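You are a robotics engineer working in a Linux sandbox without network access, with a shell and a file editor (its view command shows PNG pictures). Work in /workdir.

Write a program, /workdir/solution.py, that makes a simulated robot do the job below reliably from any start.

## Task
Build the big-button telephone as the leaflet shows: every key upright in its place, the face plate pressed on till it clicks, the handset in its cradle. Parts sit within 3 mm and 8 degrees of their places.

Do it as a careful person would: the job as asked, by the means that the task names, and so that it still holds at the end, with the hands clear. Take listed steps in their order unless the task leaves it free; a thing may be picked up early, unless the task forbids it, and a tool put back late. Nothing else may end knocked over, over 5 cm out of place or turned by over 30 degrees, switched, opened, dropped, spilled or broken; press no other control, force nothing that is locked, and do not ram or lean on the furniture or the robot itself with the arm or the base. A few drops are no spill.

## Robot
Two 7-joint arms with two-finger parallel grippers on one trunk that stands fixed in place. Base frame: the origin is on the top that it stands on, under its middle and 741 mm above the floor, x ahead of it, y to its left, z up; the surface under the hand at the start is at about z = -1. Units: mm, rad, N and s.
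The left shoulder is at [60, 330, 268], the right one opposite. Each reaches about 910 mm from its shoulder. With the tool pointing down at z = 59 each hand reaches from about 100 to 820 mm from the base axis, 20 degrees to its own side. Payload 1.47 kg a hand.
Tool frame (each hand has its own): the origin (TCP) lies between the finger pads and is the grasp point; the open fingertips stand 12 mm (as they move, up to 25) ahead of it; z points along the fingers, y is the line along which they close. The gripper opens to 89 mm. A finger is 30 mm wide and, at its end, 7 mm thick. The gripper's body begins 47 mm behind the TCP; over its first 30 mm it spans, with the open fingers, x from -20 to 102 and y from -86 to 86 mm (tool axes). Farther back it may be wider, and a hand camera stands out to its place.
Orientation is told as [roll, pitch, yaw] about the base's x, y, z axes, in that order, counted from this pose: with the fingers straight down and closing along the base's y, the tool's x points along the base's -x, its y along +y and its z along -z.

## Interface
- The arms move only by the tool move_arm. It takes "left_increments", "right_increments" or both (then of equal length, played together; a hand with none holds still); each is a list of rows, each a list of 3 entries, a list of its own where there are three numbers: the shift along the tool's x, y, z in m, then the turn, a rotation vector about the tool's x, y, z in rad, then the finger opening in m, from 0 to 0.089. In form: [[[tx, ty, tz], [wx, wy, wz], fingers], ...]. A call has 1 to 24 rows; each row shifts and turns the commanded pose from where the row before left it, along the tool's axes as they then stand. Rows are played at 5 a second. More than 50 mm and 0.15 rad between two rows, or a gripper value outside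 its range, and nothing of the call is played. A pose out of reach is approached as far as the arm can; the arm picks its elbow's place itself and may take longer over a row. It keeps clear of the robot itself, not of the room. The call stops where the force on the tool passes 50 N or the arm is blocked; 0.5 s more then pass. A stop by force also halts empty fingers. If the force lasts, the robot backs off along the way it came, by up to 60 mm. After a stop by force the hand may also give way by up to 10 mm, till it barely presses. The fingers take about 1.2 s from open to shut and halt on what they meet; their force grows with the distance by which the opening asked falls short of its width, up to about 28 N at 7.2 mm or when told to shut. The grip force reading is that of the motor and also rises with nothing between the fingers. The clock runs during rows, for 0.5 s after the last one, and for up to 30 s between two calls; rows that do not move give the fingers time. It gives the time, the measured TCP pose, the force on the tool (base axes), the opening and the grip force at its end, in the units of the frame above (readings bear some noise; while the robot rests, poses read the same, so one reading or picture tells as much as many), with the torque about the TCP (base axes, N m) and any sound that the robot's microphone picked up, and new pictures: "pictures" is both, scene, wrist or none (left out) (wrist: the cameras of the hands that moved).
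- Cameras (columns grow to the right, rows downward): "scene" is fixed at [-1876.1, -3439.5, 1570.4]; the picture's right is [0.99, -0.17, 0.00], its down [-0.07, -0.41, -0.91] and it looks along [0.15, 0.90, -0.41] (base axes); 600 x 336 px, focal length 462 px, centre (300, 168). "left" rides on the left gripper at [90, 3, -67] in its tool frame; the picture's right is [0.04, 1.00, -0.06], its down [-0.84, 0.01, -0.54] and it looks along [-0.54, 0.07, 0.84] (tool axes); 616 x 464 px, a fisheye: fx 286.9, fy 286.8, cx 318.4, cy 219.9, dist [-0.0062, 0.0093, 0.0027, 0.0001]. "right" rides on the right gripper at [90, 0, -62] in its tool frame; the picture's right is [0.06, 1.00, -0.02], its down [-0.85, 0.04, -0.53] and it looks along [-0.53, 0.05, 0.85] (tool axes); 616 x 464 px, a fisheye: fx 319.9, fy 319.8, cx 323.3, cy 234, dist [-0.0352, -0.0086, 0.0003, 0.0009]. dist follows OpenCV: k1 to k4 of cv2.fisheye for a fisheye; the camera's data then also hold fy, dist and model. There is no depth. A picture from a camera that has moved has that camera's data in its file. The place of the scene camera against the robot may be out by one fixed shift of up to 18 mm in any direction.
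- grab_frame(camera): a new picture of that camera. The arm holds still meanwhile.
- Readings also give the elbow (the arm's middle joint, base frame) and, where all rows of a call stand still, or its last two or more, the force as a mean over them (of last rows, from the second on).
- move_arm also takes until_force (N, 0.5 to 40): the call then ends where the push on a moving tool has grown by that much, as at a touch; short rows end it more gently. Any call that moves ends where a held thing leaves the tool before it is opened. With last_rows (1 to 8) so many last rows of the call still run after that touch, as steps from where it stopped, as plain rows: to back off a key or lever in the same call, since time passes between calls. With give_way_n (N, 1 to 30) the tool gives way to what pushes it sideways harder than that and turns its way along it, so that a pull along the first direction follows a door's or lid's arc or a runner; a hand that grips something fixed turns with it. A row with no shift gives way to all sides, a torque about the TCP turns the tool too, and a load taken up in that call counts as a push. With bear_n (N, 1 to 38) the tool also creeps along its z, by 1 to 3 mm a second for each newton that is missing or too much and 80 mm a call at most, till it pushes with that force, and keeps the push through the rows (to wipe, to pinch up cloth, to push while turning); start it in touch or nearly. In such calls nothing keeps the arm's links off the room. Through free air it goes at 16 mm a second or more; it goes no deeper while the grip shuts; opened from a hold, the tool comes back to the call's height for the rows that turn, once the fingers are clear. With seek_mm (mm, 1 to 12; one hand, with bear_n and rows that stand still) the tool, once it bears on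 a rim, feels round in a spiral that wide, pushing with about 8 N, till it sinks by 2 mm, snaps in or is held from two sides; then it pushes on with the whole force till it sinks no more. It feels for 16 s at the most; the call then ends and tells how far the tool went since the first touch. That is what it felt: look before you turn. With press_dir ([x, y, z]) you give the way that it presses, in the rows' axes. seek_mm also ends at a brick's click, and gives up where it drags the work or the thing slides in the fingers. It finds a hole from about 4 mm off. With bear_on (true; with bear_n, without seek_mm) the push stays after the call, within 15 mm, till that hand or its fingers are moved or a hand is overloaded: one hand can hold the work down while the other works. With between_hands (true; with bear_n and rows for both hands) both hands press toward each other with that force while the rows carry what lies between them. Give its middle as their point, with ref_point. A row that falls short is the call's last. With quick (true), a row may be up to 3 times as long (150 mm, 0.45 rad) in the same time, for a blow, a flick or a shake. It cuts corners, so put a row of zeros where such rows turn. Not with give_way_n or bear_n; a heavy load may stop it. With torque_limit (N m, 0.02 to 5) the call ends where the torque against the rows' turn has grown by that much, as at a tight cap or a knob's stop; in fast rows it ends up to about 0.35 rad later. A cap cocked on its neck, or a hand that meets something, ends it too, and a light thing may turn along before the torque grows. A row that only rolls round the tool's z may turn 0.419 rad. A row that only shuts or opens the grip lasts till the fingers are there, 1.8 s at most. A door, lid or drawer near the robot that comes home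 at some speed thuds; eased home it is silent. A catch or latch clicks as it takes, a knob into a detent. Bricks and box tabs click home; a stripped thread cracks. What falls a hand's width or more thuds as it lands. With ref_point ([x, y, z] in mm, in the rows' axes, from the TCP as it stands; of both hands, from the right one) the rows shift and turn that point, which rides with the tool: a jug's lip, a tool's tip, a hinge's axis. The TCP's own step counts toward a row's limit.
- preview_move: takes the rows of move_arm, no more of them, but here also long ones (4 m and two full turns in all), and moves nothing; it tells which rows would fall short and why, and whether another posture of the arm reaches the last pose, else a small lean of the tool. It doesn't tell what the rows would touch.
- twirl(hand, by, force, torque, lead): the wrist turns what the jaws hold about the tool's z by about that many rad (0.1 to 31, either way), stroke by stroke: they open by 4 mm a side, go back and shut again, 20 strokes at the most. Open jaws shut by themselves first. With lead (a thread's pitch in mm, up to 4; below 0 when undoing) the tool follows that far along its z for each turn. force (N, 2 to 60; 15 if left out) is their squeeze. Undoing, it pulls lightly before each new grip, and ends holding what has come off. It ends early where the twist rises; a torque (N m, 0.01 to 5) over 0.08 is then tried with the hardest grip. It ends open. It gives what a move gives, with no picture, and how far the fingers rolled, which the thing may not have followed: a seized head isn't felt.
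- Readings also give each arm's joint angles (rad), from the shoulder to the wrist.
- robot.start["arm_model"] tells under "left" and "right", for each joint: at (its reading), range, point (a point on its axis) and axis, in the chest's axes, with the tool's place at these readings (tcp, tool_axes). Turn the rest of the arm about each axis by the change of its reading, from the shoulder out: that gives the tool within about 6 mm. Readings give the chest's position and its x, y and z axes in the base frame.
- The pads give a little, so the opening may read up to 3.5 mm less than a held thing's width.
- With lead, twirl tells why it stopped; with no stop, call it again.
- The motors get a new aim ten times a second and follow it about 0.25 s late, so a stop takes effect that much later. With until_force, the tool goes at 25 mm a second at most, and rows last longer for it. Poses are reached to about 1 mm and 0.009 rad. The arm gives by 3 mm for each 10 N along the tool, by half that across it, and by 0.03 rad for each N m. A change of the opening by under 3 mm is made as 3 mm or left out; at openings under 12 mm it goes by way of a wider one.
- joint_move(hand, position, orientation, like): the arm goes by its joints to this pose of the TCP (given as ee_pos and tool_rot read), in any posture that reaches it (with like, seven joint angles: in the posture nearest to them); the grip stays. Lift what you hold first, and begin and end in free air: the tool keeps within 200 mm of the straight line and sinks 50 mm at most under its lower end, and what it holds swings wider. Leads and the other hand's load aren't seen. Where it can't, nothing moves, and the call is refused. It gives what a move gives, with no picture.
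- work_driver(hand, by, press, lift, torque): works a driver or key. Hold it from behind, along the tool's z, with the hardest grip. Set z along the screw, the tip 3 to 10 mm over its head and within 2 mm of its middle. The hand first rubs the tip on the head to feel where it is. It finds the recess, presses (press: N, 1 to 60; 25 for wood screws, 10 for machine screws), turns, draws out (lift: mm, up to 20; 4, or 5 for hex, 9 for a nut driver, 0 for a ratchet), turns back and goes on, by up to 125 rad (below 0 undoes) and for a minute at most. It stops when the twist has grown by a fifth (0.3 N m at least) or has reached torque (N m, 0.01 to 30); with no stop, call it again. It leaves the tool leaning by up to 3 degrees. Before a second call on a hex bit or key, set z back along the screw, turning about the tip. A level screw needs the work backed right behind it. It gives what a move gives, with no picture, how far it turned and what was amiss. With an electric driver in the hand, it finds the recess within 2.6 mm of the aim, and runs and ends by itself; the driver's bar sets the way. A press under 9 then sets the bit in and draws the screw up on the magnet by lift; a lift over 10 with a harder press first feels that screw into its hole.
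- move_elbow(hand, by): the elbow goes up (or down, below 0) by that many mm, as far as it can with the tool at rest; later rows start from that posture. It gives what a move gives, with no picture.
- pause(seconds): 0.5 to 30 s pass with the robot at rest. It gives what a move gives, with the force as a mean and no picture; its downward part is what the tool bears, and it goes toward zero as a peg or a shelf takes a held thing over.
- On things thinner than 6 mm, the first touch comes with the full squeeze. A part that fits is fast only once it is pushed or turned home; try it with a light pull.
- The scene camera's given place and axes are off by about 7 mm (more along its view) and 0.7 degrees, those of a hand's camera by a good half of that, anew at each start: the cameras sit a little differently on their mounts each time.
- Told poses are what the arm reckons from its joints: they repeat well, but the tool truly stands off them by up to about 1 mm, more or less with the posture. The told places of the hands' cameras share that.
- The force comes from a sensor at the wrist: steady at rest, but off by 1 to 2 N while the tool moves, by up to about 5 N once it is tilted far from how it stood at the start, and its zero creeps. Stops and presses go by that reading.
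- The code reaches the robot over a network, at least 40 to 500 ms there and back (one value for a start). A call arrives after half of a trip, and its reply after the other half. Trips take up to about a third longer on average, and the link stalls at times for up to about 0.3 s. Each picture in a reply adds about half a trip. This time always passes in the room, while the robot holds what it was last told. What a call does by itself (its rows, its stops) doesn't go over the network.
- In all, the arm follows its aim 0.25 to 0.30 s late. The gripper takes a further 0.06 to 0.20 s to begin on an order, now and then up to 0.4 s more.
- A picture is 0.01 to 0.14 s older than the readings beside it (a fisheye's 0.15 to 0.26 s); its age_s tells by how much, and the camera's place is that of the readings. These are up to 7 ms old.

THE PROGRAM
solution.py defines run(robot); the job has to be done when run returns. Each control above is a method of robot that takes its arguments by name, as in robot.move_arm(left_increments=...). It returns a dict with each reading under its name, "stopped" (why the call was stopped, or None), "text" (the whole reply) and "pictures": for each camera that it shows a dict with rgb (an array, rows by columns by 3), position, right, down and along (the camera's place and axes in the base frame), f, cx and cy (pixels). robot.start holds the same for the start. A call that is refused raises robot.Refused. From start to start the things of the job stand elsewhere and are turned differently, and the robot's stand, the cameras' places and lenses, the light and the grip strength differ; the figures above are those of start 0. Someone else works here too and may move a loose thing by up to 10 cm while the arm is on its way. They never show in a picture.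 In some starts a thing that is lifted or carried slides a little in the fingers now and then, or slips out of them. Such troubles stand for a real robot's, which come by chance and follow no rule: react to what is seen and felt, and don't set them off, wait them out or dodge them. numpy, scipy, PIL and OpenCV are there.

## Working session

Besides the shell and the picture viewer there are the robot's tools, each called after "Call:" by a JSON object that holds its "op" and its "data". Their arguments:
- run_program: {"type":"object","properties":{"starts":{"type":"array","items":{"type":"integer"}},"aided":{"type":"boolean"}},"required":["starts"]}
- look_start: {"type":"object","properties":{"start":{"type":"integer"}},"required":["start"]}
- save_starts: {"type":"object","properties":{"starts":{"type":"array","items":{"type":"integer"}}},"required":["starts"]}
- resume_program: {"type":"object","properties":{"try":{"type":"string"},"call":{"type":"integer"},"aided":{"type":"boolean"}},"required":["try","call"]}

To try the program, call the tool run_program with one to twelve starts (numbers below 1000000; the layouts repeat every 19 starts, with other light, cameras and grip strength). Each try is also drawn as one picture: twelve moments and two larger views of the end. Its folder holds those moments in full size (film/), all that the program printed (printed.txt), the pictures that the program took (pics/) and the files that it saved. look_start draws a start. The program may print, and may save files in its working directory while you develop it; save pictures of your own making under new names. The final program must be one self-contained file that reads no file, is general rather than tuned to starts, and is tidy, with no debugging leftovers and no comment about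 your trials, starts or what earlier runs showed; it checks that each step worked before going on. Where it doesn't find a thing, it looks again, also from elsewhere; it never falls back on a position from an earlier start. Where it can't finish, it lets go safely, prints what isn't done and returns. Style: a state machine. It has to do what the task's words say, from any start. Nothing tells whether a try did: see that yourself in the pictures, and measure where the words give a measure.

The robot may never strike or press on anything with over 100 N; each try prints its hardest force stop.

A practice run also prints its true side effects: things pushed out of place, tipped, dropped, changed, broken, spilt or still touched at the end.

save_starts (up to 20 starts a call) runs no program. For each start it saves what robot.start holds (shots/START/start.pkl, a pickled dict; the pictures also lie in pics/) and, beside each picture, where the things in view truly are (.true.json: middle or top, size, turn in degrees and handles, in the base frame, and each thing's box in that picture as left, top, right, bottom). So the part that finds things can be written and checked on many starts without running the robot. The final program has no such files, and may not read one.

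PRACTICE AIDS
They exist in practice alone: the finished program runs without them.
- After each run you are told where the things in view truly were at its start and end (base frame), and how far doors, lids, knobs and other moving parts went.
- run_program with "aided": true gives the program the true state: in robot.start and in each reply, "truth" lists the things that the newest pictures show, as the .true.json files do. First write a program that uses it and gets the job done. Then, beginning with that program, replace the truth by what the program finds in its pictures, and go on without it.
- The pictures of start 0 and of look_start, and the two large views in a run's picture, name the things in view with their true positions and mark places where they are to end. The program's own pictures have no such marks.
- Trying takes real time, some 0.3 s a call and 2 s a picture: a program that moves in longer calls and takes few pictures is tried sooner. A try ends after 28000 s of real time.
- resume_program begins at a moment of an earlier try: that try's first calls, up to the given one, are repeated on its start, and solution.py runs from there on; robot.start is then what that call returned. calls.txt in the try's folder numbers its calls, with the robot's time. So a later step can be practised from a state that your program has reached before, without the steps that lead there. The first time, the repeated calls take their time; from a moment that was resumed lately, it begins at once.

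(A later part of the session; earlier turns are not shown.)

View /workdir/view/m0.png

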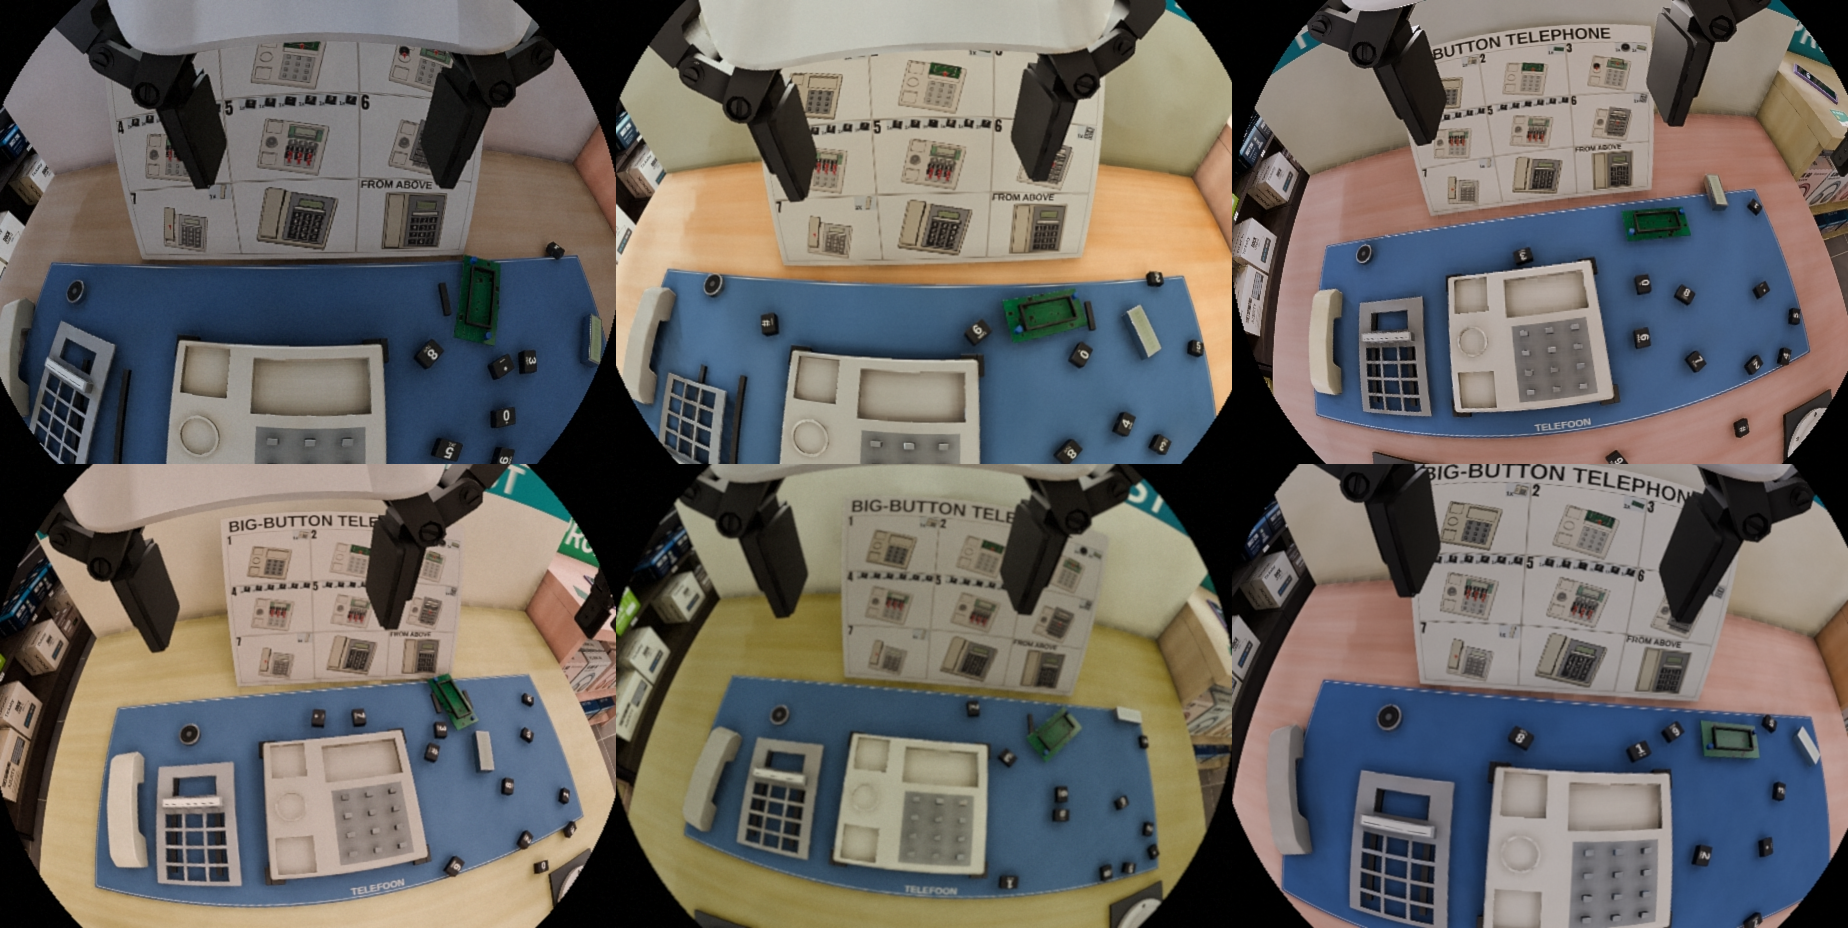

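View /workdir/view/m1.png

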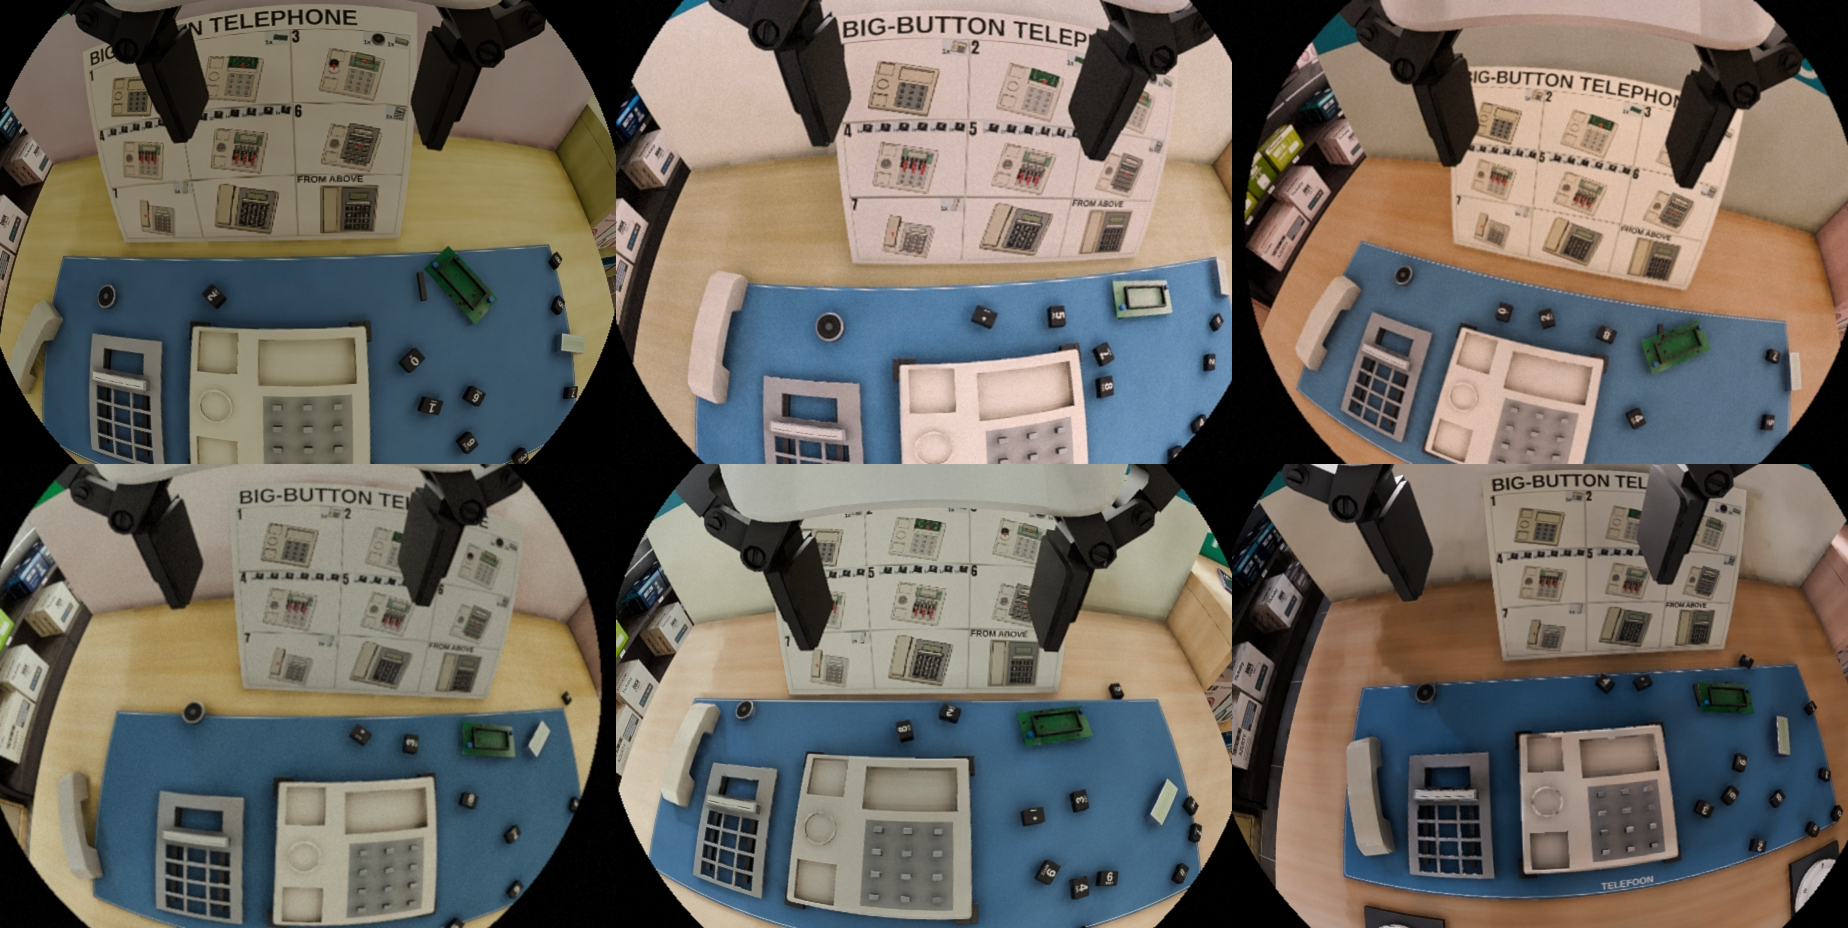

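View /workdir/view/m2.png

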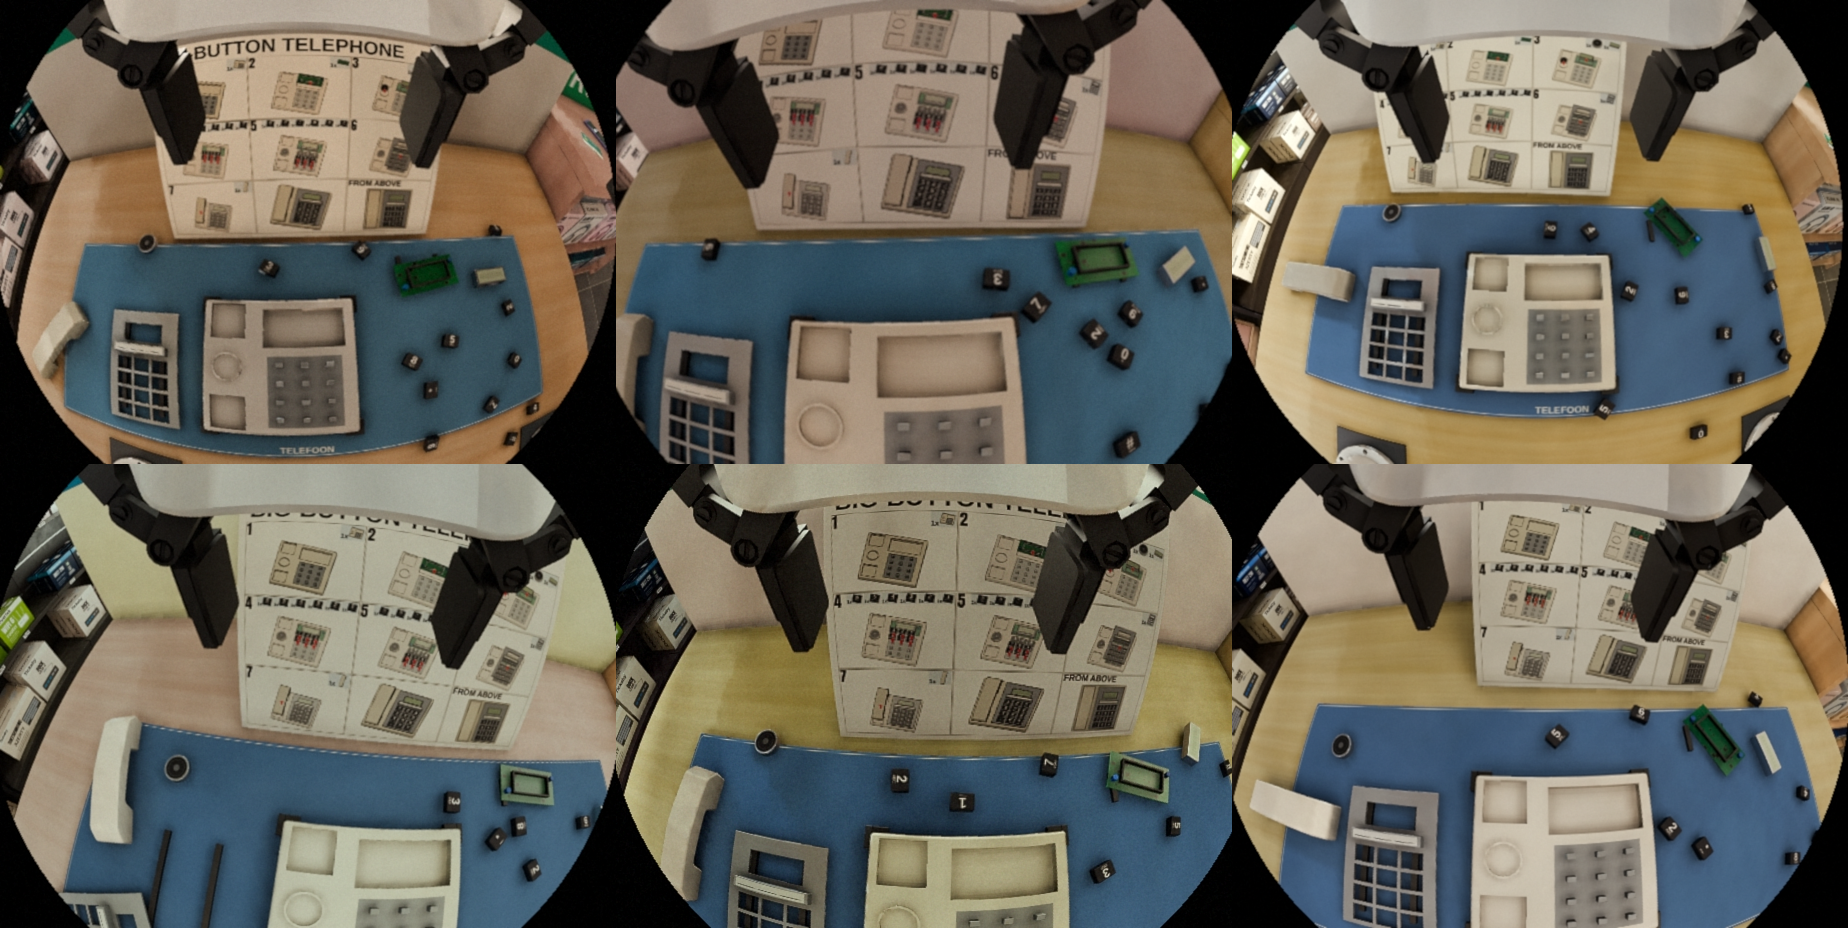

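```bash
cd /workdir; python3 -c "
import pickle,numpy as np
from scipy.spatial.transform import Rotation as Ro
np.set_printoptions(precision=3,suppress=True,linewidth=200)
R0=np.diag([-1.,1,-1])
for s in range(19):
    st=pickle.load(open(f'shots/{s}/start.pkl','rb'))
    for h in('left','right'):
        p=st['pictures'][h]; R=Ro.from_euler('xyz',st[h+'_tool_rot']).as_matrix()@R0
        print(s,h,st[h+'_ee_pos'],st[h+'_tool_rot'],R.T@(p['position']-st[h+'_ee_pos']),R.T@p['along'],p['f'],p['cx'],p['cy'],p['rgb'].shape, st[h+'_joint angles'])
"; pip list 2>/dev/null; which gcc g++ cc
```

```text
0 left [461.2, 39.3, 227.5] [0.0, 0.002, -0.002] [ 90.442   2.519 -68.319] [-0.537  0.071  0.841] 286.9 318.4 219.9 (464, 616, 3) [0.363, 0.091, 0.274, 1.939, -0.026, 1.117, -2.496]
0 right [461.2, -395.2, 314.4] [-0.002, 0.0, 0.0] [ 89.5     0.979 -60.702] [-0.531  0.055  0.846] 319.9 323.3 234.0 (464, 616, 3) [-1.051, -0.358, 0.754, 2.044, 0.246, 1.37, 2.763]
1 left [462.0, -33.5, 255.8] [0.0, 0.0, 0.002] [ 87.995   2.676 -66.6  ] [-0.562 -0.057  0.825] 303.6 301.9 227.8 (464, 616, 3) [0.461, 0.237, 0.309, 1.677, -0.075, 1.239, -2.353]
1 right [442.4, -424.3, 348.9] [0.0, 0.0, 0.0] [ 84.9   6.  -60.8] [-0.494  0.063  0.867] 288.1 309.5 230.1 (464, 616, 3) [-1.208, -0.429, 0.764, 1.976, 0.293, 1.489, 2.627]
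2 left [382.6, 83.4, 347.1] [0.0, 0.0, -0.002] [ 93.     -0.086 -66.9  ] [-0.463  0.008  0.886] 298.1 293.5 230.5 (464, 616, 3) [0.768, -0.244, -0.099, 1.953, -0.024, 1.433, -2.468]
2 right [438.2, -304.7, 247.3] [0.0, 0.0, 0.0] [ 94.5  -3.7 -64.8] [-0.502  0.043  0.864] 279.1 311.7 228.2 (464, 616, 3) [1.337, -0.721, -1.019, 2.265, -0.613, 1.354, -2.539]
3 left [368.0, 133.8, 335.9] [0.0, 0.0, 0.0] [ 92.1  -5.8 -64.1] [-0.526 -0.053  0.849] 290.1 306.3 226.8 (464, 616, 3) [0.768, -0.391, -0.162, 2.11, -0.063, 1.417, -2.515]
3 right [407.5, -219.7, 292.5] [0.0, 0.0, 0.0] [ 94.4   3.3 -62.7] [-0.514 -0.025  0.857] 268.4 317.9 245.6 (464, 616, 3) [1.129, -0.517, -0.663, 2.225, -0.318, 1.347, -2.536]
4 left [389.0, 43.4, 329.5] [0.0, 0.0, 0.0] [ 93.7  -1.5 -65. ] [-0.492 -0.049  0.869] 282.1 311.3 227.3 (464, 616, 3) [0.583, -0.147, 0.124, 1.908, 0.019, 1.381, -2.442]
4 right [364.8, -284.8, 348.4] [0.0, 0.0, 0.0] [ 84.6  -2.4 -60.5] [-0.538 -0.028  0.843] 264.2 304.5 235.2 (464, 616, 3) [1.075, -0.761, -0.599, 2.194, -0.4, 1.611, -2.543]
5 left [429.0, 173.2, 295.2] [0.0, 0.0, 0.0] [ 88.5  -0.1 -67.8] [-0.484 -0.038  0.874] 307.5 302.0 239.2 (464, 616, 3) [0.885, -0.291, -0.424, 2.119, -0.124, 1.292, -2.63]
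5 right [428.5, -174.3, 247.1] [0.0, 0.0, 0.0] [ 85.2  -5.2 -62.7] [-0.519  0.066  0.852] 311.1 314.4 243.7 (464, 616, 3) [1.164, -0.323, -0.691, 2.236, -0.222, 1.168, -2.553]
6 left [462.1, -21.6, 281.5] [0.0, 0.0, 0.0] [ 87.7  -4.1 -63.7] [-0.474  0.059  0.878] 298.8 313.5 232.2 (464, 616, 3) [0.496, 0.197, 0.25, 1.649, -0.051, 1.3, -2.388]
6 right [366.0, -283.3, 342.3] [0.0, 0.0, 0.002] [ 93.198   0.886 -65.3  ] [-0.538 -0.033  0.842] 275.6 304.3 233.5 (464, 616, 3) [1.073, -0.761, -0.602, 2.211, -0.401, 1.592, -2.541]
7 left [447.6, 118.1, 289.1] [0.0, 0.0, 0.0] [ 84.9   2.  -64.1] [-0.531  0.016  0.847] 305.2 295.0 242.7 (464, 616, 3) [0.731, -0.127, -0.216, 2.002, -0.03, 1.264, -2.616]
7 right [395.9, -239.3, 291.4] [0.0, 0.0, 0.002] [ 84.487   6.369 -61.7  ] [-0.472  0.005  0.881] 305.1 296.8 232.5 (464, 616, 3) [1.11, -0.597, -0.661, 2.271, -0.36, 1.375, -2.532]
8 left [461.6, 33.3, 319.9] [0.0, 0.0, 0.0] [ 87.5  -2.3 -67.1] [-0.55   0.065  0.833] 270.2 294.8 229.3 (464, 616, 3) [0.429, 0.07, 0.216, 1.695, -0.016, 1.377, -2.494]
8 right [461.7, -444.4, 260.2] [0.0, 0.0, 0.0] [ 87.7  -1.  -64.6] [-0.487  0.06   0.872] 287.7 316.5 235.6 (464, 616, 3) [-1.145, -0.283, 0.787, 2.149, 0.213, 1.203, 2.686]
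9 left [438.9, 144.5, 295.8] [-0.001, 0.001, 0.002] [ 93.677  -4.381 -67.802] [-0.474  0.067  0.878] 288.1 326.5 240.6 (464, 616, 3) [0.831, -0.204, -0.342, 2.049, -0.07, 1.286, -2.627]
9 right [395.5, -239.9, 316.1] [0.0, 0.0, 0.0] [ 89.3   4.2 -60.1] [-0.514 -0.017  0.858] 289.8 313.6 223.3 (464, 616, 3) [1.114, -0.595, -0.642, 2.203, -0.346, 1.443, -2.536]
10 left [388.1, 51.8, 279.4] [0.0, 0.0, 0.0] [ 89.7  -4.4 -67. ] [-0.589  0.034  0.808] 297.4 302.6 235.1 (464, 616, 3) [0.59, -0.161, 0.106, 2.065, 0.017, 1.236, -2.454]
10 right [465.0, -334.9, 292.5] [-0.002, -0.002, 0.0] [ 91.57   -2.03  -65.179] [-0.474  0.043  0.879] 294.8 315.0 236.2 (464, 616, 3) [1.445, -0.763, -1.073, 2.07, -0.656, 1.513, -2.581]
11 left [376.8, 106.1, 342.5] [0.001, 0.002, 0.0] [ 91.631  -1.535 -65.318] [-0.448 -0.015  0.894] 300.0 301.0 245.9 (464, 616, 3) [0.881, -0.314, -0.222, 2.023, -0.07, 1.428, -2.463]
11 right [444.6, -365.8, 250.2] [0.0, 0.0, 0.0] [ 92.6   2.  -62. ] [-0.528  0.002  0.849] 298.4 317.8 232.8 (464, 616, 3) [1.288, -0.803, -1.072, 2.227, -0.693, 1.419, -2.634]
12 left [378.4, 102.1, 325.7] [0.002, 0.0, 0.0] [ 88.9    -3.061 -69.506] [-0.509 -0.015  0.86 ] 297.2 310.2 238.0 (464, 616, 3) [0.869, -0.304, -0.211, 2.063, -0.065, 1.377, -2.461]
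12 right [388.6, -251.3, 299.3] [0.0, 0.0, 0.0] [ 90.6  -1.7 -64.5] [-0.537 -0.035  0.843] 288.2 298.2 221.0 (464, 616, 3) [1.096, -0.644, -0.653, 2.274, -0.377, 1.417, -2.532]
13 left [461.3, 35.5, 222.9] [0.0, 0.0, 0.0] [ 87.7  -5.3 -64.4] [-0.523 -0.021  0.852] 303.5 314.6 230.2 (464, 616, 3) [0.363, 0.103, 0.279, 1.939, -0.031, 1.105, -2.485]
13 right [368.7, -400.5, 327.9] [0.0, 0.002, 0.0] [ 85.425   0.3   -62.329] [-0.559  0.008  0.829] 294.8 311.6 226.2 (464, 616, 3) [-0.958, -0.667, 0.52, 2.246, 0.312, 1.499, 2.581]
14 left [385.1, 70.7, 319.8] [0.0, 0.0, 0.0] [ 89.8   4.2 -68.2] [-0.456  0.007  0.89 ] 273.5 316.1 238.4 (464, 616, 3) [0.756, -0.216, -0.073, 2.005, -0.016, 1.351, -2.454]
14 right [376.3, -269.1, 323.5] [0.0, 0.0, 0.0] [ 84.9   2.6 -60. ] [-0.446  0.067  0.893] 298.2 314.9 235.4 (464, 616, 3) [1.084, -0.712, -0.625, 2.241, -0.393, 1.515, -2.536]
15 left [461.5, 266.7, 253.1] [-0.002, -0.003, 0.0] [ 87.206   1.07  -64.864] [-0.552  0.07   0.831] 280.4 310.0 232.2 (464, 616, 3) [1.567, -0.714, -1.127, 2.166, -0.648, 1.377, -2.442]
15 right [370.4, -127.5, 349.3] [0.0, 0.0, 0.0] [ 91.7  -1.  -60.2] [-0.479  0.046  0.877] 285.9 303.5 230.1 (464, 616, 3) [1.021, -0.393, -0.353, 2.053, -0.133, 1.459, -2.433]
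16 left [454.7, 85.4, 266.6] [0.0, 0.002, 0.0] [ 90.933  -2.4   -66.218] [-0.587 -0.015  0.81 ] 301.4 296.0 242.2 (464, 616, 3) [0.417, -0.04, 0.134, 1.972, 0.007, 1.21, -2.592]
16 right [414.6, -206.2, 286.8] [0.0, 0.0, 0.0] [ 92.    5.  -62.8] [-0.562 -0.008  0.827] 270.2 306.4 235.9 (464, 616, 3) [1.14, -0.463, -0.668, 2.211, -0.29, 1.314, -2.541]
17 left [437.5, 148.7, 263.3] [0.0, 0.002, 0.0] [ 87.931   1.8   -65.524] [-0.515 -0.001  0.857] 275.3 315.2 233.9 (464, 616, 3) [0.822, -0.202, -0.347, 2.142, -0.073, 1.194, -2.634]
17 right [416.5, -201.7, 280.9] [0.0, 0.0, 0.0] [ 85.1   4.1 -61.4] [-0.442 -0.043  0.896] 289.8 297.5 228.3 (464, 616, 3) [1.143, -0.443, -0.672, 2.217, -0.281, 1.292, -2.541]
18 left [382.2, 260.9, 296.4] [0.0, 0.0, 0.0] [ 93.1  -1.7 -67.1] [-0.463 -0.066  0.884] 285.8 306.1 237.5 (464, 616, 3) [0.791, -0.579, -0.45, 2.314, -0.246, 1.367, -2.686]
18 right [381.1, -91.6, 354.1] [0.0, -0.002, 0.0] [ 93.368   5.8   -66.087] [-0.491  0.071  0.868] 291.5 311.7 232.4 (464, 616, 3) [0.82, -0.267, -0.154, 1.953, -0.04, 1.452, -2.464]which: no gcc in (/usr/local/sbin:/usr/local/bin:/usr/sbin:/usr/bin:/sbin:/bin)
which: no g++ in (/usr/local/sbin:/usr/local/bin:/usr/sbin:/usr/bin:/sbin:/bin)
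which: no cc in (/usr/local/sbin:/usr/local/bin:/usr/sbin:/usr/bin:/sbin:/bin)
```

```bash
cd /workdir; cat > dev/xlib.py <<'E'
import numpy as np, cv2, pickle, time, json
from scipy.spatial.transform import Rotation as Ro
R0=np.diag([-1.,1,-1])
np.set_printoptions(precision=2,suppress=True,linewidth=200)
def rot(r=0,p=0,y=0): return Ro.from_euler('xyz',[r,p,y]).as_matrix()@R0
class X:
    def __init__(s,robot):
        s.r=robot; s.last=robot.start; s.grip={h:min(89,robot.start[h+'_gripper_width']) for h in('left','right')}; s.n=0; s.log=[]
    def pose(s,h): return np.array(s.last[h+'_ee_pos']),rot(*s.last[h+'_tool_rot'])
    def rows(s,h,p,R,g,step=40,turn=.14):
        p0,Ra=s.pose(h); p=np.array(p,float)
        w=Ro.from_matrix(Ra.T@R).as_rotvec()
        n=int(max(1,np.ceil(np.linalg.norm(p-p0)/step),np.ceil(np.linalg.norm(w)/turn)))
        out=[]
        for i in range(n):
            Ri=Ra@Ro.from_rotvec(w*i/n).as_matrix()
            out.append([(Ri.T@(p-p0)/n/1000).tolist(),(w/n).tolist(),g/1000])
        return out
    def go(s,h,p=None,R=None,g=None,step=40,hold=0,**k):
        if g is not None: s.grip[h]=g
        p0,Ra=s.pose(h)
        if p is None: p=p0
        if R is None: R=Ra
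        rows=s.rows(h,p,R,s.grip[h],step)+[[[0,0,0],[0,0,0],s.grip[h]/1000]]*hold
        while rows:
            s.last=s.r.move_arm(**{h+'_increments':rows[:24]},**k); rows=rows[24:]
            if s.last['stopped']: break
        q,Rq=s.pose(h); L=s.last
        print(h,'t',L['time'],'to',np.array(p),'err',q-p,np.degrees(Ro.from_matrix(Rq@R.T).as_rotvec()),'F',L[h+'_contact_force'],'w',L[h+'_gripper_width'],L[h+'_grip_force'],'j',L[h+'_joint angles'],L['stopped'])
        return L
    def pic(s,h,tag=''):
        r=s.r.grab_frame(camera=h)
        d=dict(r['pictures'][h]); d['hand']=h; d['tag']=tag; d['truth']=r.get('truth')
        src=r if h+'_ee_pos' in r else s.last
        d['tcp']=np.array(src[h+'_ee_pos']); d['R']=rot(*src[h+'_tool_rot']); d['w']=src[h+'_gripper_width']; d['q']=src[h+'_joint angles']
        pickle.dump(d,open('v%03d.pkl'%s.n,'wb')); print('pic',s.n,tag); s.n+=1
        return r
E
cat > dev/x1.py <<'E'
def run(robot):
    x=X(robot)
    print(robot.start['truth'])
    h='left'
    x.go('right',[400,-350,300])
    x.go(h,[400,133,300],rot(0,-.6,0)); r=x.pic(h); print(r['text']); print(r.keys()); print(x.last['text'])
    for z,xx in((260,590),(180,545),(100,500)):
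        for y in (260,133,0):
            x.go(h,[xx-20,y,z+40],rot(0,-.75,0)); x.pic(h)
    x.go(h,[420,106,170],rot()); r=x.pic(h); print(r['truth'])
    for p in ([370,70,80],[450,70,80],[370,170,80],[450,170,80],[370,316,100],[300,316,70],[400,500,120],[520,360,50]):
        x.go(h,p,rot()); x.pic(h)
    x.go(h,[400,400,200],rot())
    h='right'
    for p in ([500,-116,70],[500,-305,60],[370,-49,65],[440,-207,50],[370,-167,50]):
        x.go(h,p,rot()); x.pic(h)
    x.go(h,[400,-350,300])
E
cat dev/xlib.py dev/x1.py > solution.py
```

```text
(no output)
```

Call:
{"op": "run_program", "data": {"starts": [5], "aided": true}}

```text
start 5: the program ran to its end; ended at 65 s after 51 calls; force stops 0; side effects: none; picture: runs/003_start5/film.png
truly, at the start (base frame, mm): telephone circuit board middle [479.0, -116.0, 11.0], turned -93.0 degrees; display module middle [465.0, -305.0, 8.0], turned 36.0 degrees; speaker capsule middle [475.0, 360.0, 5.0], turned 4.0 degrees; one keycap middle [459.0, 37.0, 6.0], turned -66.0 degrees; two keycap middle [319.0, -49.0, 6.0], turned 163.0 degrees; three keycap middle [394.0, -207.0, 6.0], turned -19.0 degrees; five keycap middle [509.0, -212.0, 6.0], turned 55.0 degrees; six keycap middle [489.0, -15.0, 6.0], turned 123.0 degrees; seven keycap middle [200.0, -146.0, 6.0], turned 110.0 degrees; eight keycap middle [467.0, 185.0, 6.0], turned 64.0 degrees; star keycap middle [312.0, -167.0, 6.0], turned 5.0 degrees; hash keycap middle [132.0, -225.0, -2.0], turned 81.0 degrees; cordless handset middle [345.0, 500.0, 20.0], turned -69.0 degrees; face plate middle [311.0, 316.0, 15.0], turned -88.0 degrees; telephone leaflet middle [633.0, 133.0, 119.0], turned -89.0 degrees; telephone base middle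 [330.0, 106.0, 16.0], turned -90.0 degrees
truly, at the end (base frame, mm): telephone circuit board middle [479.0, -116.0, 11.0], turned -93.0 degrees; display module middle [465.0, -305.0, 8.0], turned 36.0 degrees; speaker capsule middle [475.0, 360.0, 5.0], turned 4.0 degrees; one keycap middle [459.0, 37.0, 6.0], turned -66.0 degrees; two keycap middle [319.0, -49.0, 6.0], turned 163.0 degrees; three keycap middle [394.0, -207.0, 6.0], turned -19.0 degrees; five keycap middle [509.0, -212.0, 6.0], turned 55.0 degrees; six keycap middle [489.0, -15.0, 6.0], turned 123.0 degrees; seven keycap middle [200.0, -146.0, 6.0], turned 110.0 degrees; eight keycap middle [467.0, 185.0, 6.0], turned 64.0 degrees; nine keycap middle [60.0, 81.0, -2.0], turned -158.0 degrees; star keycap middle [312.0, -167.0, 6.0], turned 5.0 degrees; zero keycap middle [61.0, -134.0, -2.0], turned -45.0 degrees; hash keycap middle [132.0, -225.0, -2.0], turned 81.0 degrees; cordless handset middle [345.0, 500.0, 20.0], turned -69.0 degrees; face plate middle [311.0, 316.0, 15.0], turned -88.0 degrees
t': 0, 'foot_top_z': [-9.0, 8.0]}]
left t 29.4 to [370  70  80] err [-0.3 -0.1 -0.4] [0.29 0.12 0.17] F [-0.1, 0.3, 0.0] w 88.8 0.1 j [0.632, 0.045, 0.068, 2.468, -0.01, 0.634, -2.429] None
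pic 11 
left t 31.6 to [450  70  80] err [ 0.5  0.8 -0.2] [-0.23  0.17  0.11] F [0.0, -0.1, 0.0] w 88.8 0.0 j [0.656, 0.222, -0.072, 2.232, 0.031, 0.688, -2.578] None
pic 12 
left t 33.5 to [370 170  80] err [ 0.2 -0.2  0.9] [0.11 0.11 0.11] F [0.2, 0.1, 0.2] w 88.8 0.1 j [0.588, -0.127, -0.113, 2.663, -0.028, 0.607, -2.641] None
pic 13 
left t 35.2 to [450 170  80] err [ 0.  -0.7 -0.6] [0.17 0.29 0.23] F [-0.1, 0.0, 0.1] w 88.8 0.0 j [0.545, 0.096, -0.154, 2.405, 0.021, 0.648, -2.763] None
pic 14 
left t 37.5 to [370 316 100] err [ 0.5  0.9 -0.3] [-0.11 -0.52 -0.  ] F [0.1, 0.1, 0.0] w 88.8 0.1 j [0.337, -0.339, -0.318, 2.78, -0.162, 0.682, -2.979] None
pic 15 
left t 39.0 to [300 316  70] err [-0.1  0.5  1. ] [ 0.23 -0.   -0.52] F [0.0, -0.1, 0.0] w 88.8 0.0 j [0.278, -0.536, -0.288, 3.026, -0.248, 0.648, -2.923] None
pic 16 
left t 41.4 to [400 500 120] err [-0.2  0.3 -1.1] [-0.17  0.11  0.  ] F [0.0, 0.1, 0.3] w 88.8 0.1 j [0.923, -0.579, -1.358, 2.475, -0.716, 0.946, -3.063] None
pic 17 
left t 44.3 to [520 360  50] err [-0.5  1.2  0.3] [0. 0. 0.] F [0.0, 0.1, 0.2] w 88.8 0.1 j [1.918, -0.688, -1.946, 2.213, -0.887, 0.864, -2.594] None
pic 18 
left t 47.3 to [400 400 200] err [ 0.9 -1.2 -0.3] [-0.11  0.    0.  ] F [-0.1, 0.0, -0.2] w 88.8 0.0 j [0.981, -0.784, -1.009, 2.456, -0.677, 1.257, -2.761] None
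right t 50.7 to [ 500 -116   70] err [ 0.1 -0.7  0.8] [0. 0. 0.] F [0.0, 0.4, -0.2] w 88.8 0.1 j [1.175, 0.4, -0.745, 2.143, 0.403, 0.738, -2.976] None
pic 19 
right t 53.6 to [ 500 -305   60] err [ 0.2  0.5 -0.9] [0. 0. 0.] F [-0.3, 0.5, 0.1] w 88.8 0.1 j [-0.051, 0.195, 0.106, 2.351, -0.037, 0.597, -3.056] None
pic 20 
right t 57.2 to [370 -49  65] err [ 0.1 -1.5  0.6] [ 0.    0.   -0.11] F [0.1, 0.2, -0.3] w 88.8 0.1 j [0.332, 0.126, 0.398, 2.433, -0.086, 0.595, -2.344] None
pic 21 
right t 59.5 to [ 440 -207   50] err [ 0.1  0.  -0.5] [ 0.11 -0.   -0.11] F [-0.1, 0.5, -0.1] w 88.8 0.1 j [0.079, 0.113, 0.23, 2.506, -0.049, 0.527, -2.793] None
pic 22 
right t 62.0 to [ 370 -167   50] err [0.4 0.9 0. ] [0. 0. 0.] F [-0.3, 0.3, 0.0] w 88.8 0.1 j [0.168, -0.028, 0.321, 2.676, 0.019, 0.49, -2.669] None
pic 23 
right t 64.8 to [ 400 -350  300] err [-0.1 -0.5  0.2] [0.   0.   0.11] F [-0.1, 0.3, -0.6] w 88.8 0.0 j [0.316, -0.499, -0.3, 2.281, -0.145, 1.344, -3.061] None
```

```bash
cd /workdir; ls runs/003_start5 runs/003_start5/*/ | head -120; cut -c1-900 runs/003_start5/printed.txt | head -60; head -5 runs/003_start5/calls.txt
cat > dev/mont.py <<'E'
import sys,pickle,cv2,numpy as np,glob
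def find(d,i): return glob.glob(f'{d}/**/v{int(i):03d}.pkl',recursive=True)[0]
d=sys.argv[1]; out=sys.argv[2]; cols=int(sys.argv[3]); sc=float(sys.argv[4])
ims=[]
for i in sys.argv[5:]:
    v=pickle.load(open(find(d,i),'rb')); im=cv2.resize(np.ascontiguousarray(v['rgb'][::-1,::-1,::-1]),None,fx=sc,fy=sc,interpolation=cv2.INTER_CUBIC)
    cv2.putText(im,str(i)+' '+v.get('tag',''),(5,20),0,.7,(0,255,255),2); ims.append(im)
while len(ims)%cols: ims.append(ims[0]*0)
cv2.imwrite(f'view/{out}.png',np.vstack([np.hstack(ims[i:i+cols]) for i in range(0,len(ims),cols)]))
E
python3 dev/mont.py runs/003_start5 a 3 1 1 2 3 4 5 6 7 8 9
```

```text
runs/003_start5:
calls.txt
film
film.png
pics
printed.txt
solution.py
v000.pkl
v001.pkl
v002.pkl
v003.pkl
v004.pkl
v005.pkl
v006.pkl
v007.pkl
v008.pkl
v009.pkl
v010.pkl
v011.pkl
v012.pkl
v013.pkl
v014.pkl
v015.pkl
v016.pkl
v017.pkl
v018.pkl
v019.pkl
v020.pkl
v021.pkl
v022.pkl
v023.pkl

runs/003_start5/film/:
00_0s.png
01_7s.png
02_15s.png
03_22s.png
04_28s.png
05_34s.png
06_39s.png
07_44s.png
08_51s.png
09_57s.png
10_62s.png
11_65s.png

runs/003_start5/pics/:
000_left.json
000_left.png
000_right.json
000_right.png
000_scene.json
000_scene.png
003_left.json
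003_left.png
006_left.json
006_left.png
008_left.json
008_left.png
010_left.json
010_left.png
013_left.json
013_left.png
015_left.json
015_left.png
017_left.json
017_left.png
020_left.json
020_left.png
022_left.json
022_left.png
024_left.json
024_left.png
027_left.json
027_left.png
029_left.json
029_left.png
031_left.json
031_left.png
034_left.json
034_left.png
036_left.json
036_left.png
038_left.json
038_left.png
041_left.json
041_left.png
043_left.json
043_left.png
046_left.json
046_left.png
050_right.json
050_right.png
052_right.json
052_right.png
055_right.json
055_right.png
057_right.json
057_right.png
059_right.json
059_right.png
[{'name': 'telephone circuit board', 'centre': [479.0, -116.0, 11.0], 'size': [109.0, 54.0, 10.0], 'yaw': -93.0, 'tilt': 0, 'foot_top_z': [6.0, 16.0]}, {'name': 'display module', 'centre': [465.0, -305.0, 8.0], 'size': [69.0, 28.0, 18.0], 'yaw': 36.0, 'tilt': 0, 'foot_top_z': [-1.0, 17.0]}, {'name': 'speaker capsule', 'centre': [475.0, 360.0, 5.0], 'size': [36.0, 36.0, 11.0], 'yaw': 4.0, 'tilt': 0, 'foot_top_z': [-1.0, 10.0]}, {'name': 'one keycap', 'centre': [459.0, 37.0, 6.0], 'size': [27.0, 20.0, 14.0], 'yaw': -66.0, 'tilt': 0, 'foot_top_z': [-1.0, 13.0]}, {'name': 'two keycap', 'centre': [319.0, -49.0, 6.0], 'size': [27.0, 20.0, 14.0], 'yaw': 163.0, 'tilt': 0, 'foot_top_z': [-1.0, 13.0]}, {'name': 'three keycap', 'centre': [394.0, -207.0, 6.0], 'size': [27.0, 20.0, 14.0], 'yaw': -19.0, 'tilt': 0, 'foot_top_z': [-1.0, 13.0]}, {'name': 'five keycap', 'centre': [509.0, -212.0, 6.0], 'si
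right t 2.5 to [ 400 -350  300] err [ 0.4  1.4 -0.1] [0. 0. 0.] F [0.0, 0.3, 0.0] w 88.8 0.0 j [0.913, -0.682, -0.721, 2.258, -0.433, 1.443, -2.768] None
left t 4.4 to [400 133 300] err [-0.3 -0.3 -0.6] [ 0.14 -0.11 -0.02] F [-0.9, 1.2, -1.2] w 88.8 0.1 j [0.763, -0.642, -0.068, 2.587, -0.595, 0.805, -2.11] None
pic 0 
taken
dict_keys(['stopped', 'text', 'taken', 'truth', 'pictures'])
time: 4.4
left_ee_pos: [399.7, 132.7, 299.4]
left_tool_rot: [0.003, -0.602, -0.002]
left_contact_force: [-0.9, 1.2, -1.2]
left_wrist_torque: [-0.15, -0.21, -0.1]
left_gripper_width: 88.8
left_grip_force: 0.1
left_joint angles: [0.763, -0.642, -0.068, 2.587, -0.595, 0.805, -2.11]
left_elbow: [-34.0, 425.0, 533.9]
right_ee_pos: [400.3, -348.7, 299.8]
right_tool_rot: [0.0, 0.0, 0.0]
right_contact_force: [-0.1, 0.4, -0.1]
right_wrist_torque: [-0.05, -0.01, -0.01]
right_gripper_width: 88.8
right_grip_force: 0.0
right_joint angles: [0.911, -0.682, -0.721, 2.258, -0.433, 1.443, -2.77]
right_elbow: [-6.8, -473.0, 520.0]
left joints allow a turn about the tool's z of: [1.222, -6.283]
chest position: [0.1, 0.0, 268.0]
chest axes: [[1.0, 0.0, 0.0], [0.0, 1.0, 0.0], [0.0, 0.0, 1.0]]
left t 6.9 to [570 260 300] err [0.4 1.  0.4] [-0.08  0.06  0.04] F [-1.2, 1.2, -1.8] w 88.8 0.0 j [0.625, -0.314, -0.496, 2.421, -0.728, 0.316, -2.429] None
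pic 1 
left t 8.8 to [570 133 300] err [-0.7 -1.  -0.5] [-0.    0.    0.11] F [-1.3, 1.5, -1.6] w 88.8 0.1 j [0.665, -0.159, -0.248, 2.271, -0.81, 0.438, -2.091] None
pic 2 
left t 11.6 to [570   0 300] err [ 0.5  1.9 -0.3] [-0.08 -0.    0.04] F [-1.3, 1.3, -1.7] w 88.8 0.0 j [0.759, 0.077, -0.094, 1.984, -0.81, 0.611, -1.904] None
pic 3 
left t 14.9 to [525 260 220] err [ 0.5 -0.8  0.3] [-0.08 -0.    0.04] F [-1.0, 1.4, -1.8] w 88.8 0.0 j [0.471, -0.284, -0.435, 2.601, -1.22, 0.129, -1.967] None
pic 4 
left t 16.9 to [525 133 220] err [-0.7 -0.1 -0.5] [-0.    0.    0.17] F [-1.2, 1.0, -1.8] w 88.8 0.1 j [0.59, -0.154, -0.183, 2.456, -1.183, 0.321, -1.686] None
pic 5 
left t 18.9 to [525   0 220] err [-0.9  0.3  0. ] [ 0.    0.17 -0.34] F [-1.5, 1.1, -1.6] w 88.8 0.1 j [0.719, 0.077, -0.012, 2.176, -1.066, 0.524, -1.583] None
pic 6 
left t 21.5 to [480 260 140] err [-0.2  1.2  0.6] [0.17 0.06 0.16] F [-1.0, 1.1, -1.7] w 88.8 0.1 j [0.415, -0.169, -0.374, 2.608, -2.199, 0.099, -0.949] None
pic 7 
left t 23.4 to [480 133 140] err [-0.1 -1.2 -0.8] [-0.08  0.06 -0.08] F [-1.4, 1.3, -1.8] w 88.8 0.1 j [0.545, -0.068, -0.105, 2.545, -1.688, 0.298, -1.122] None
pic 8 
left t 25.4 to [480   0 140] err [ 0.1 -0.6  0.5] [-0.17  0.06 -0.27] F [-1.3, 1.3, -1.7] w 88.8 0.0 j [0.693, 0.147, 0.068, 2.288, -1.37, 0.506, -1.197] None
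pic 9 
left t 27.7 to [420 106 170] err [-0.7  0.3  0.5] [-0.12 -0.52 -0.12] F [0.2, -0.2, 0.0] w 88.8 0.1 j [0.569, -0.087, -0.01, 2.316, -0.005, 0.906, -2.583] None
pic 10 
[{'name': 'telephone circuit board', 'centre': [479.0, -116.0, 11.0], 'size': [109.0, 54.0, 10.0], 'yaw': -93.0, 'tilt': 0, 'foot_top_z': [6.0, 16.0]}, {'name': 'display module', 'centre': [465.0, -305.0, 8.0], 'size': [69.0, 28.0, 18.0], 'yaw': 36.0, 'tilt': 0, 'foot_top_z': [-1.0, 17.0]}, {'name': 'speaker capsule', 'centre': [475.0, 360.0, 5.0], 'size': [36.0, 36.0, 11.0], 'yaw': 4.0, 'tilt': 0, 'foot_top_z': [-1.0, 10.0]}, {'name': 'one keycap', 'centre': [459.0, 37.0, 6.0], 'size': [27.0, 20.0, 14.0], 'yaw': -66.0, 'tilt': 0, 'foot_top_z': [-1.0, 13.0]}, {'name': 'two keycap', 'centre': [319.0, -49.0, 6.0], 'size': [27.0, 20.0, 14.0], 'yaw': 163.0, 'tilt': 0, 'foot_top_z': [-1.0, 13.0]}, {'name': 'three keycap', 'centre': [394.0, -207.0, 6.0], 'size': [27.0, 20.0, 14.0], 'yaw': -19.0, 'tilt': 0, 'foot_top_z': [-1.0, 13.0]}, {'name': 'five keycap', 'centre': [509.0, -212.0, 6.0], 'si
left t 29.4 to [370  70  80] err [-0.3 -0.1 -0.4] [0.29 0.12 0.17] F [-0.1, 0.3, 0.0] w 88.8 0.1 j [0.632, 0.045, 0.068, 2.468, -0.01, 0.634, -2.429] None
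pic 11 
left t 31.6 to [450  70  80] err [ 0.5  0.8 -0.2] [-0.23  0.17  0.11] F [0.0, -0.1, 0.0] w 88.8 0.0 j [0.656, 0.222, -0.072, 2.232, 0.031, 0.688, -2.578] None
pic 12 
left t 33.5 to [370 170  80] err [ 0.2 -0.2  0.9] [0.11 0.11 0.11] F [0.2, 0.1, 0.2] w 88.8 0.1 j [0.588, -0.127, -0.113, 2.663, -0.028, 0.607, -2.641] None
pic 13 
left t 35.2 to [450 170  80] err [ 0.  -0.7 -0.6] [0.17 0.29 0.23] F [-0.1, 0.0, 0.1] w 88.8 0.0 j [0.545, 0.096, -0.154, 2.405, 0.021, 0.648, -2.763] None
pic 14 
left t 37.5 to [370 316 100] err [ 0.5  0.9 -0.3] [-0.11 -0.52 -0.  ] F [0.1, 0.1, 0.0] w 88.8 0.1 j [0.337, -0.339, -0.318, 2.78, -0.162, 0.682, -2.979] None
pic 15 
left t 39.0 to [300 316  70] err [-0.1  0.5  1. ] [ 0.23 -0.   -0.52] F [0.0, -0.1, 0.0] w 88.8 0.0 j [0.278, -0.536, -0.288, 3.026, -0.248, 0.648, -2.923] None
pic 16 
left t 41.4 to [400 500 120] err [-0.2  0.3 -1.1] [-0.17  0.11  0.  ] F [0.0, 0.1, 0.3] w 88.8 0.1 j [0.923, -0.579, -1.358, 2.475, -0.716, 0.946, -3.063] None
1 2.5 s move_arm
2 4.4 s move_arm
3 4.7 s grab_frame
4 6.9 s move_arm
5 7.1 s grab_frame
```

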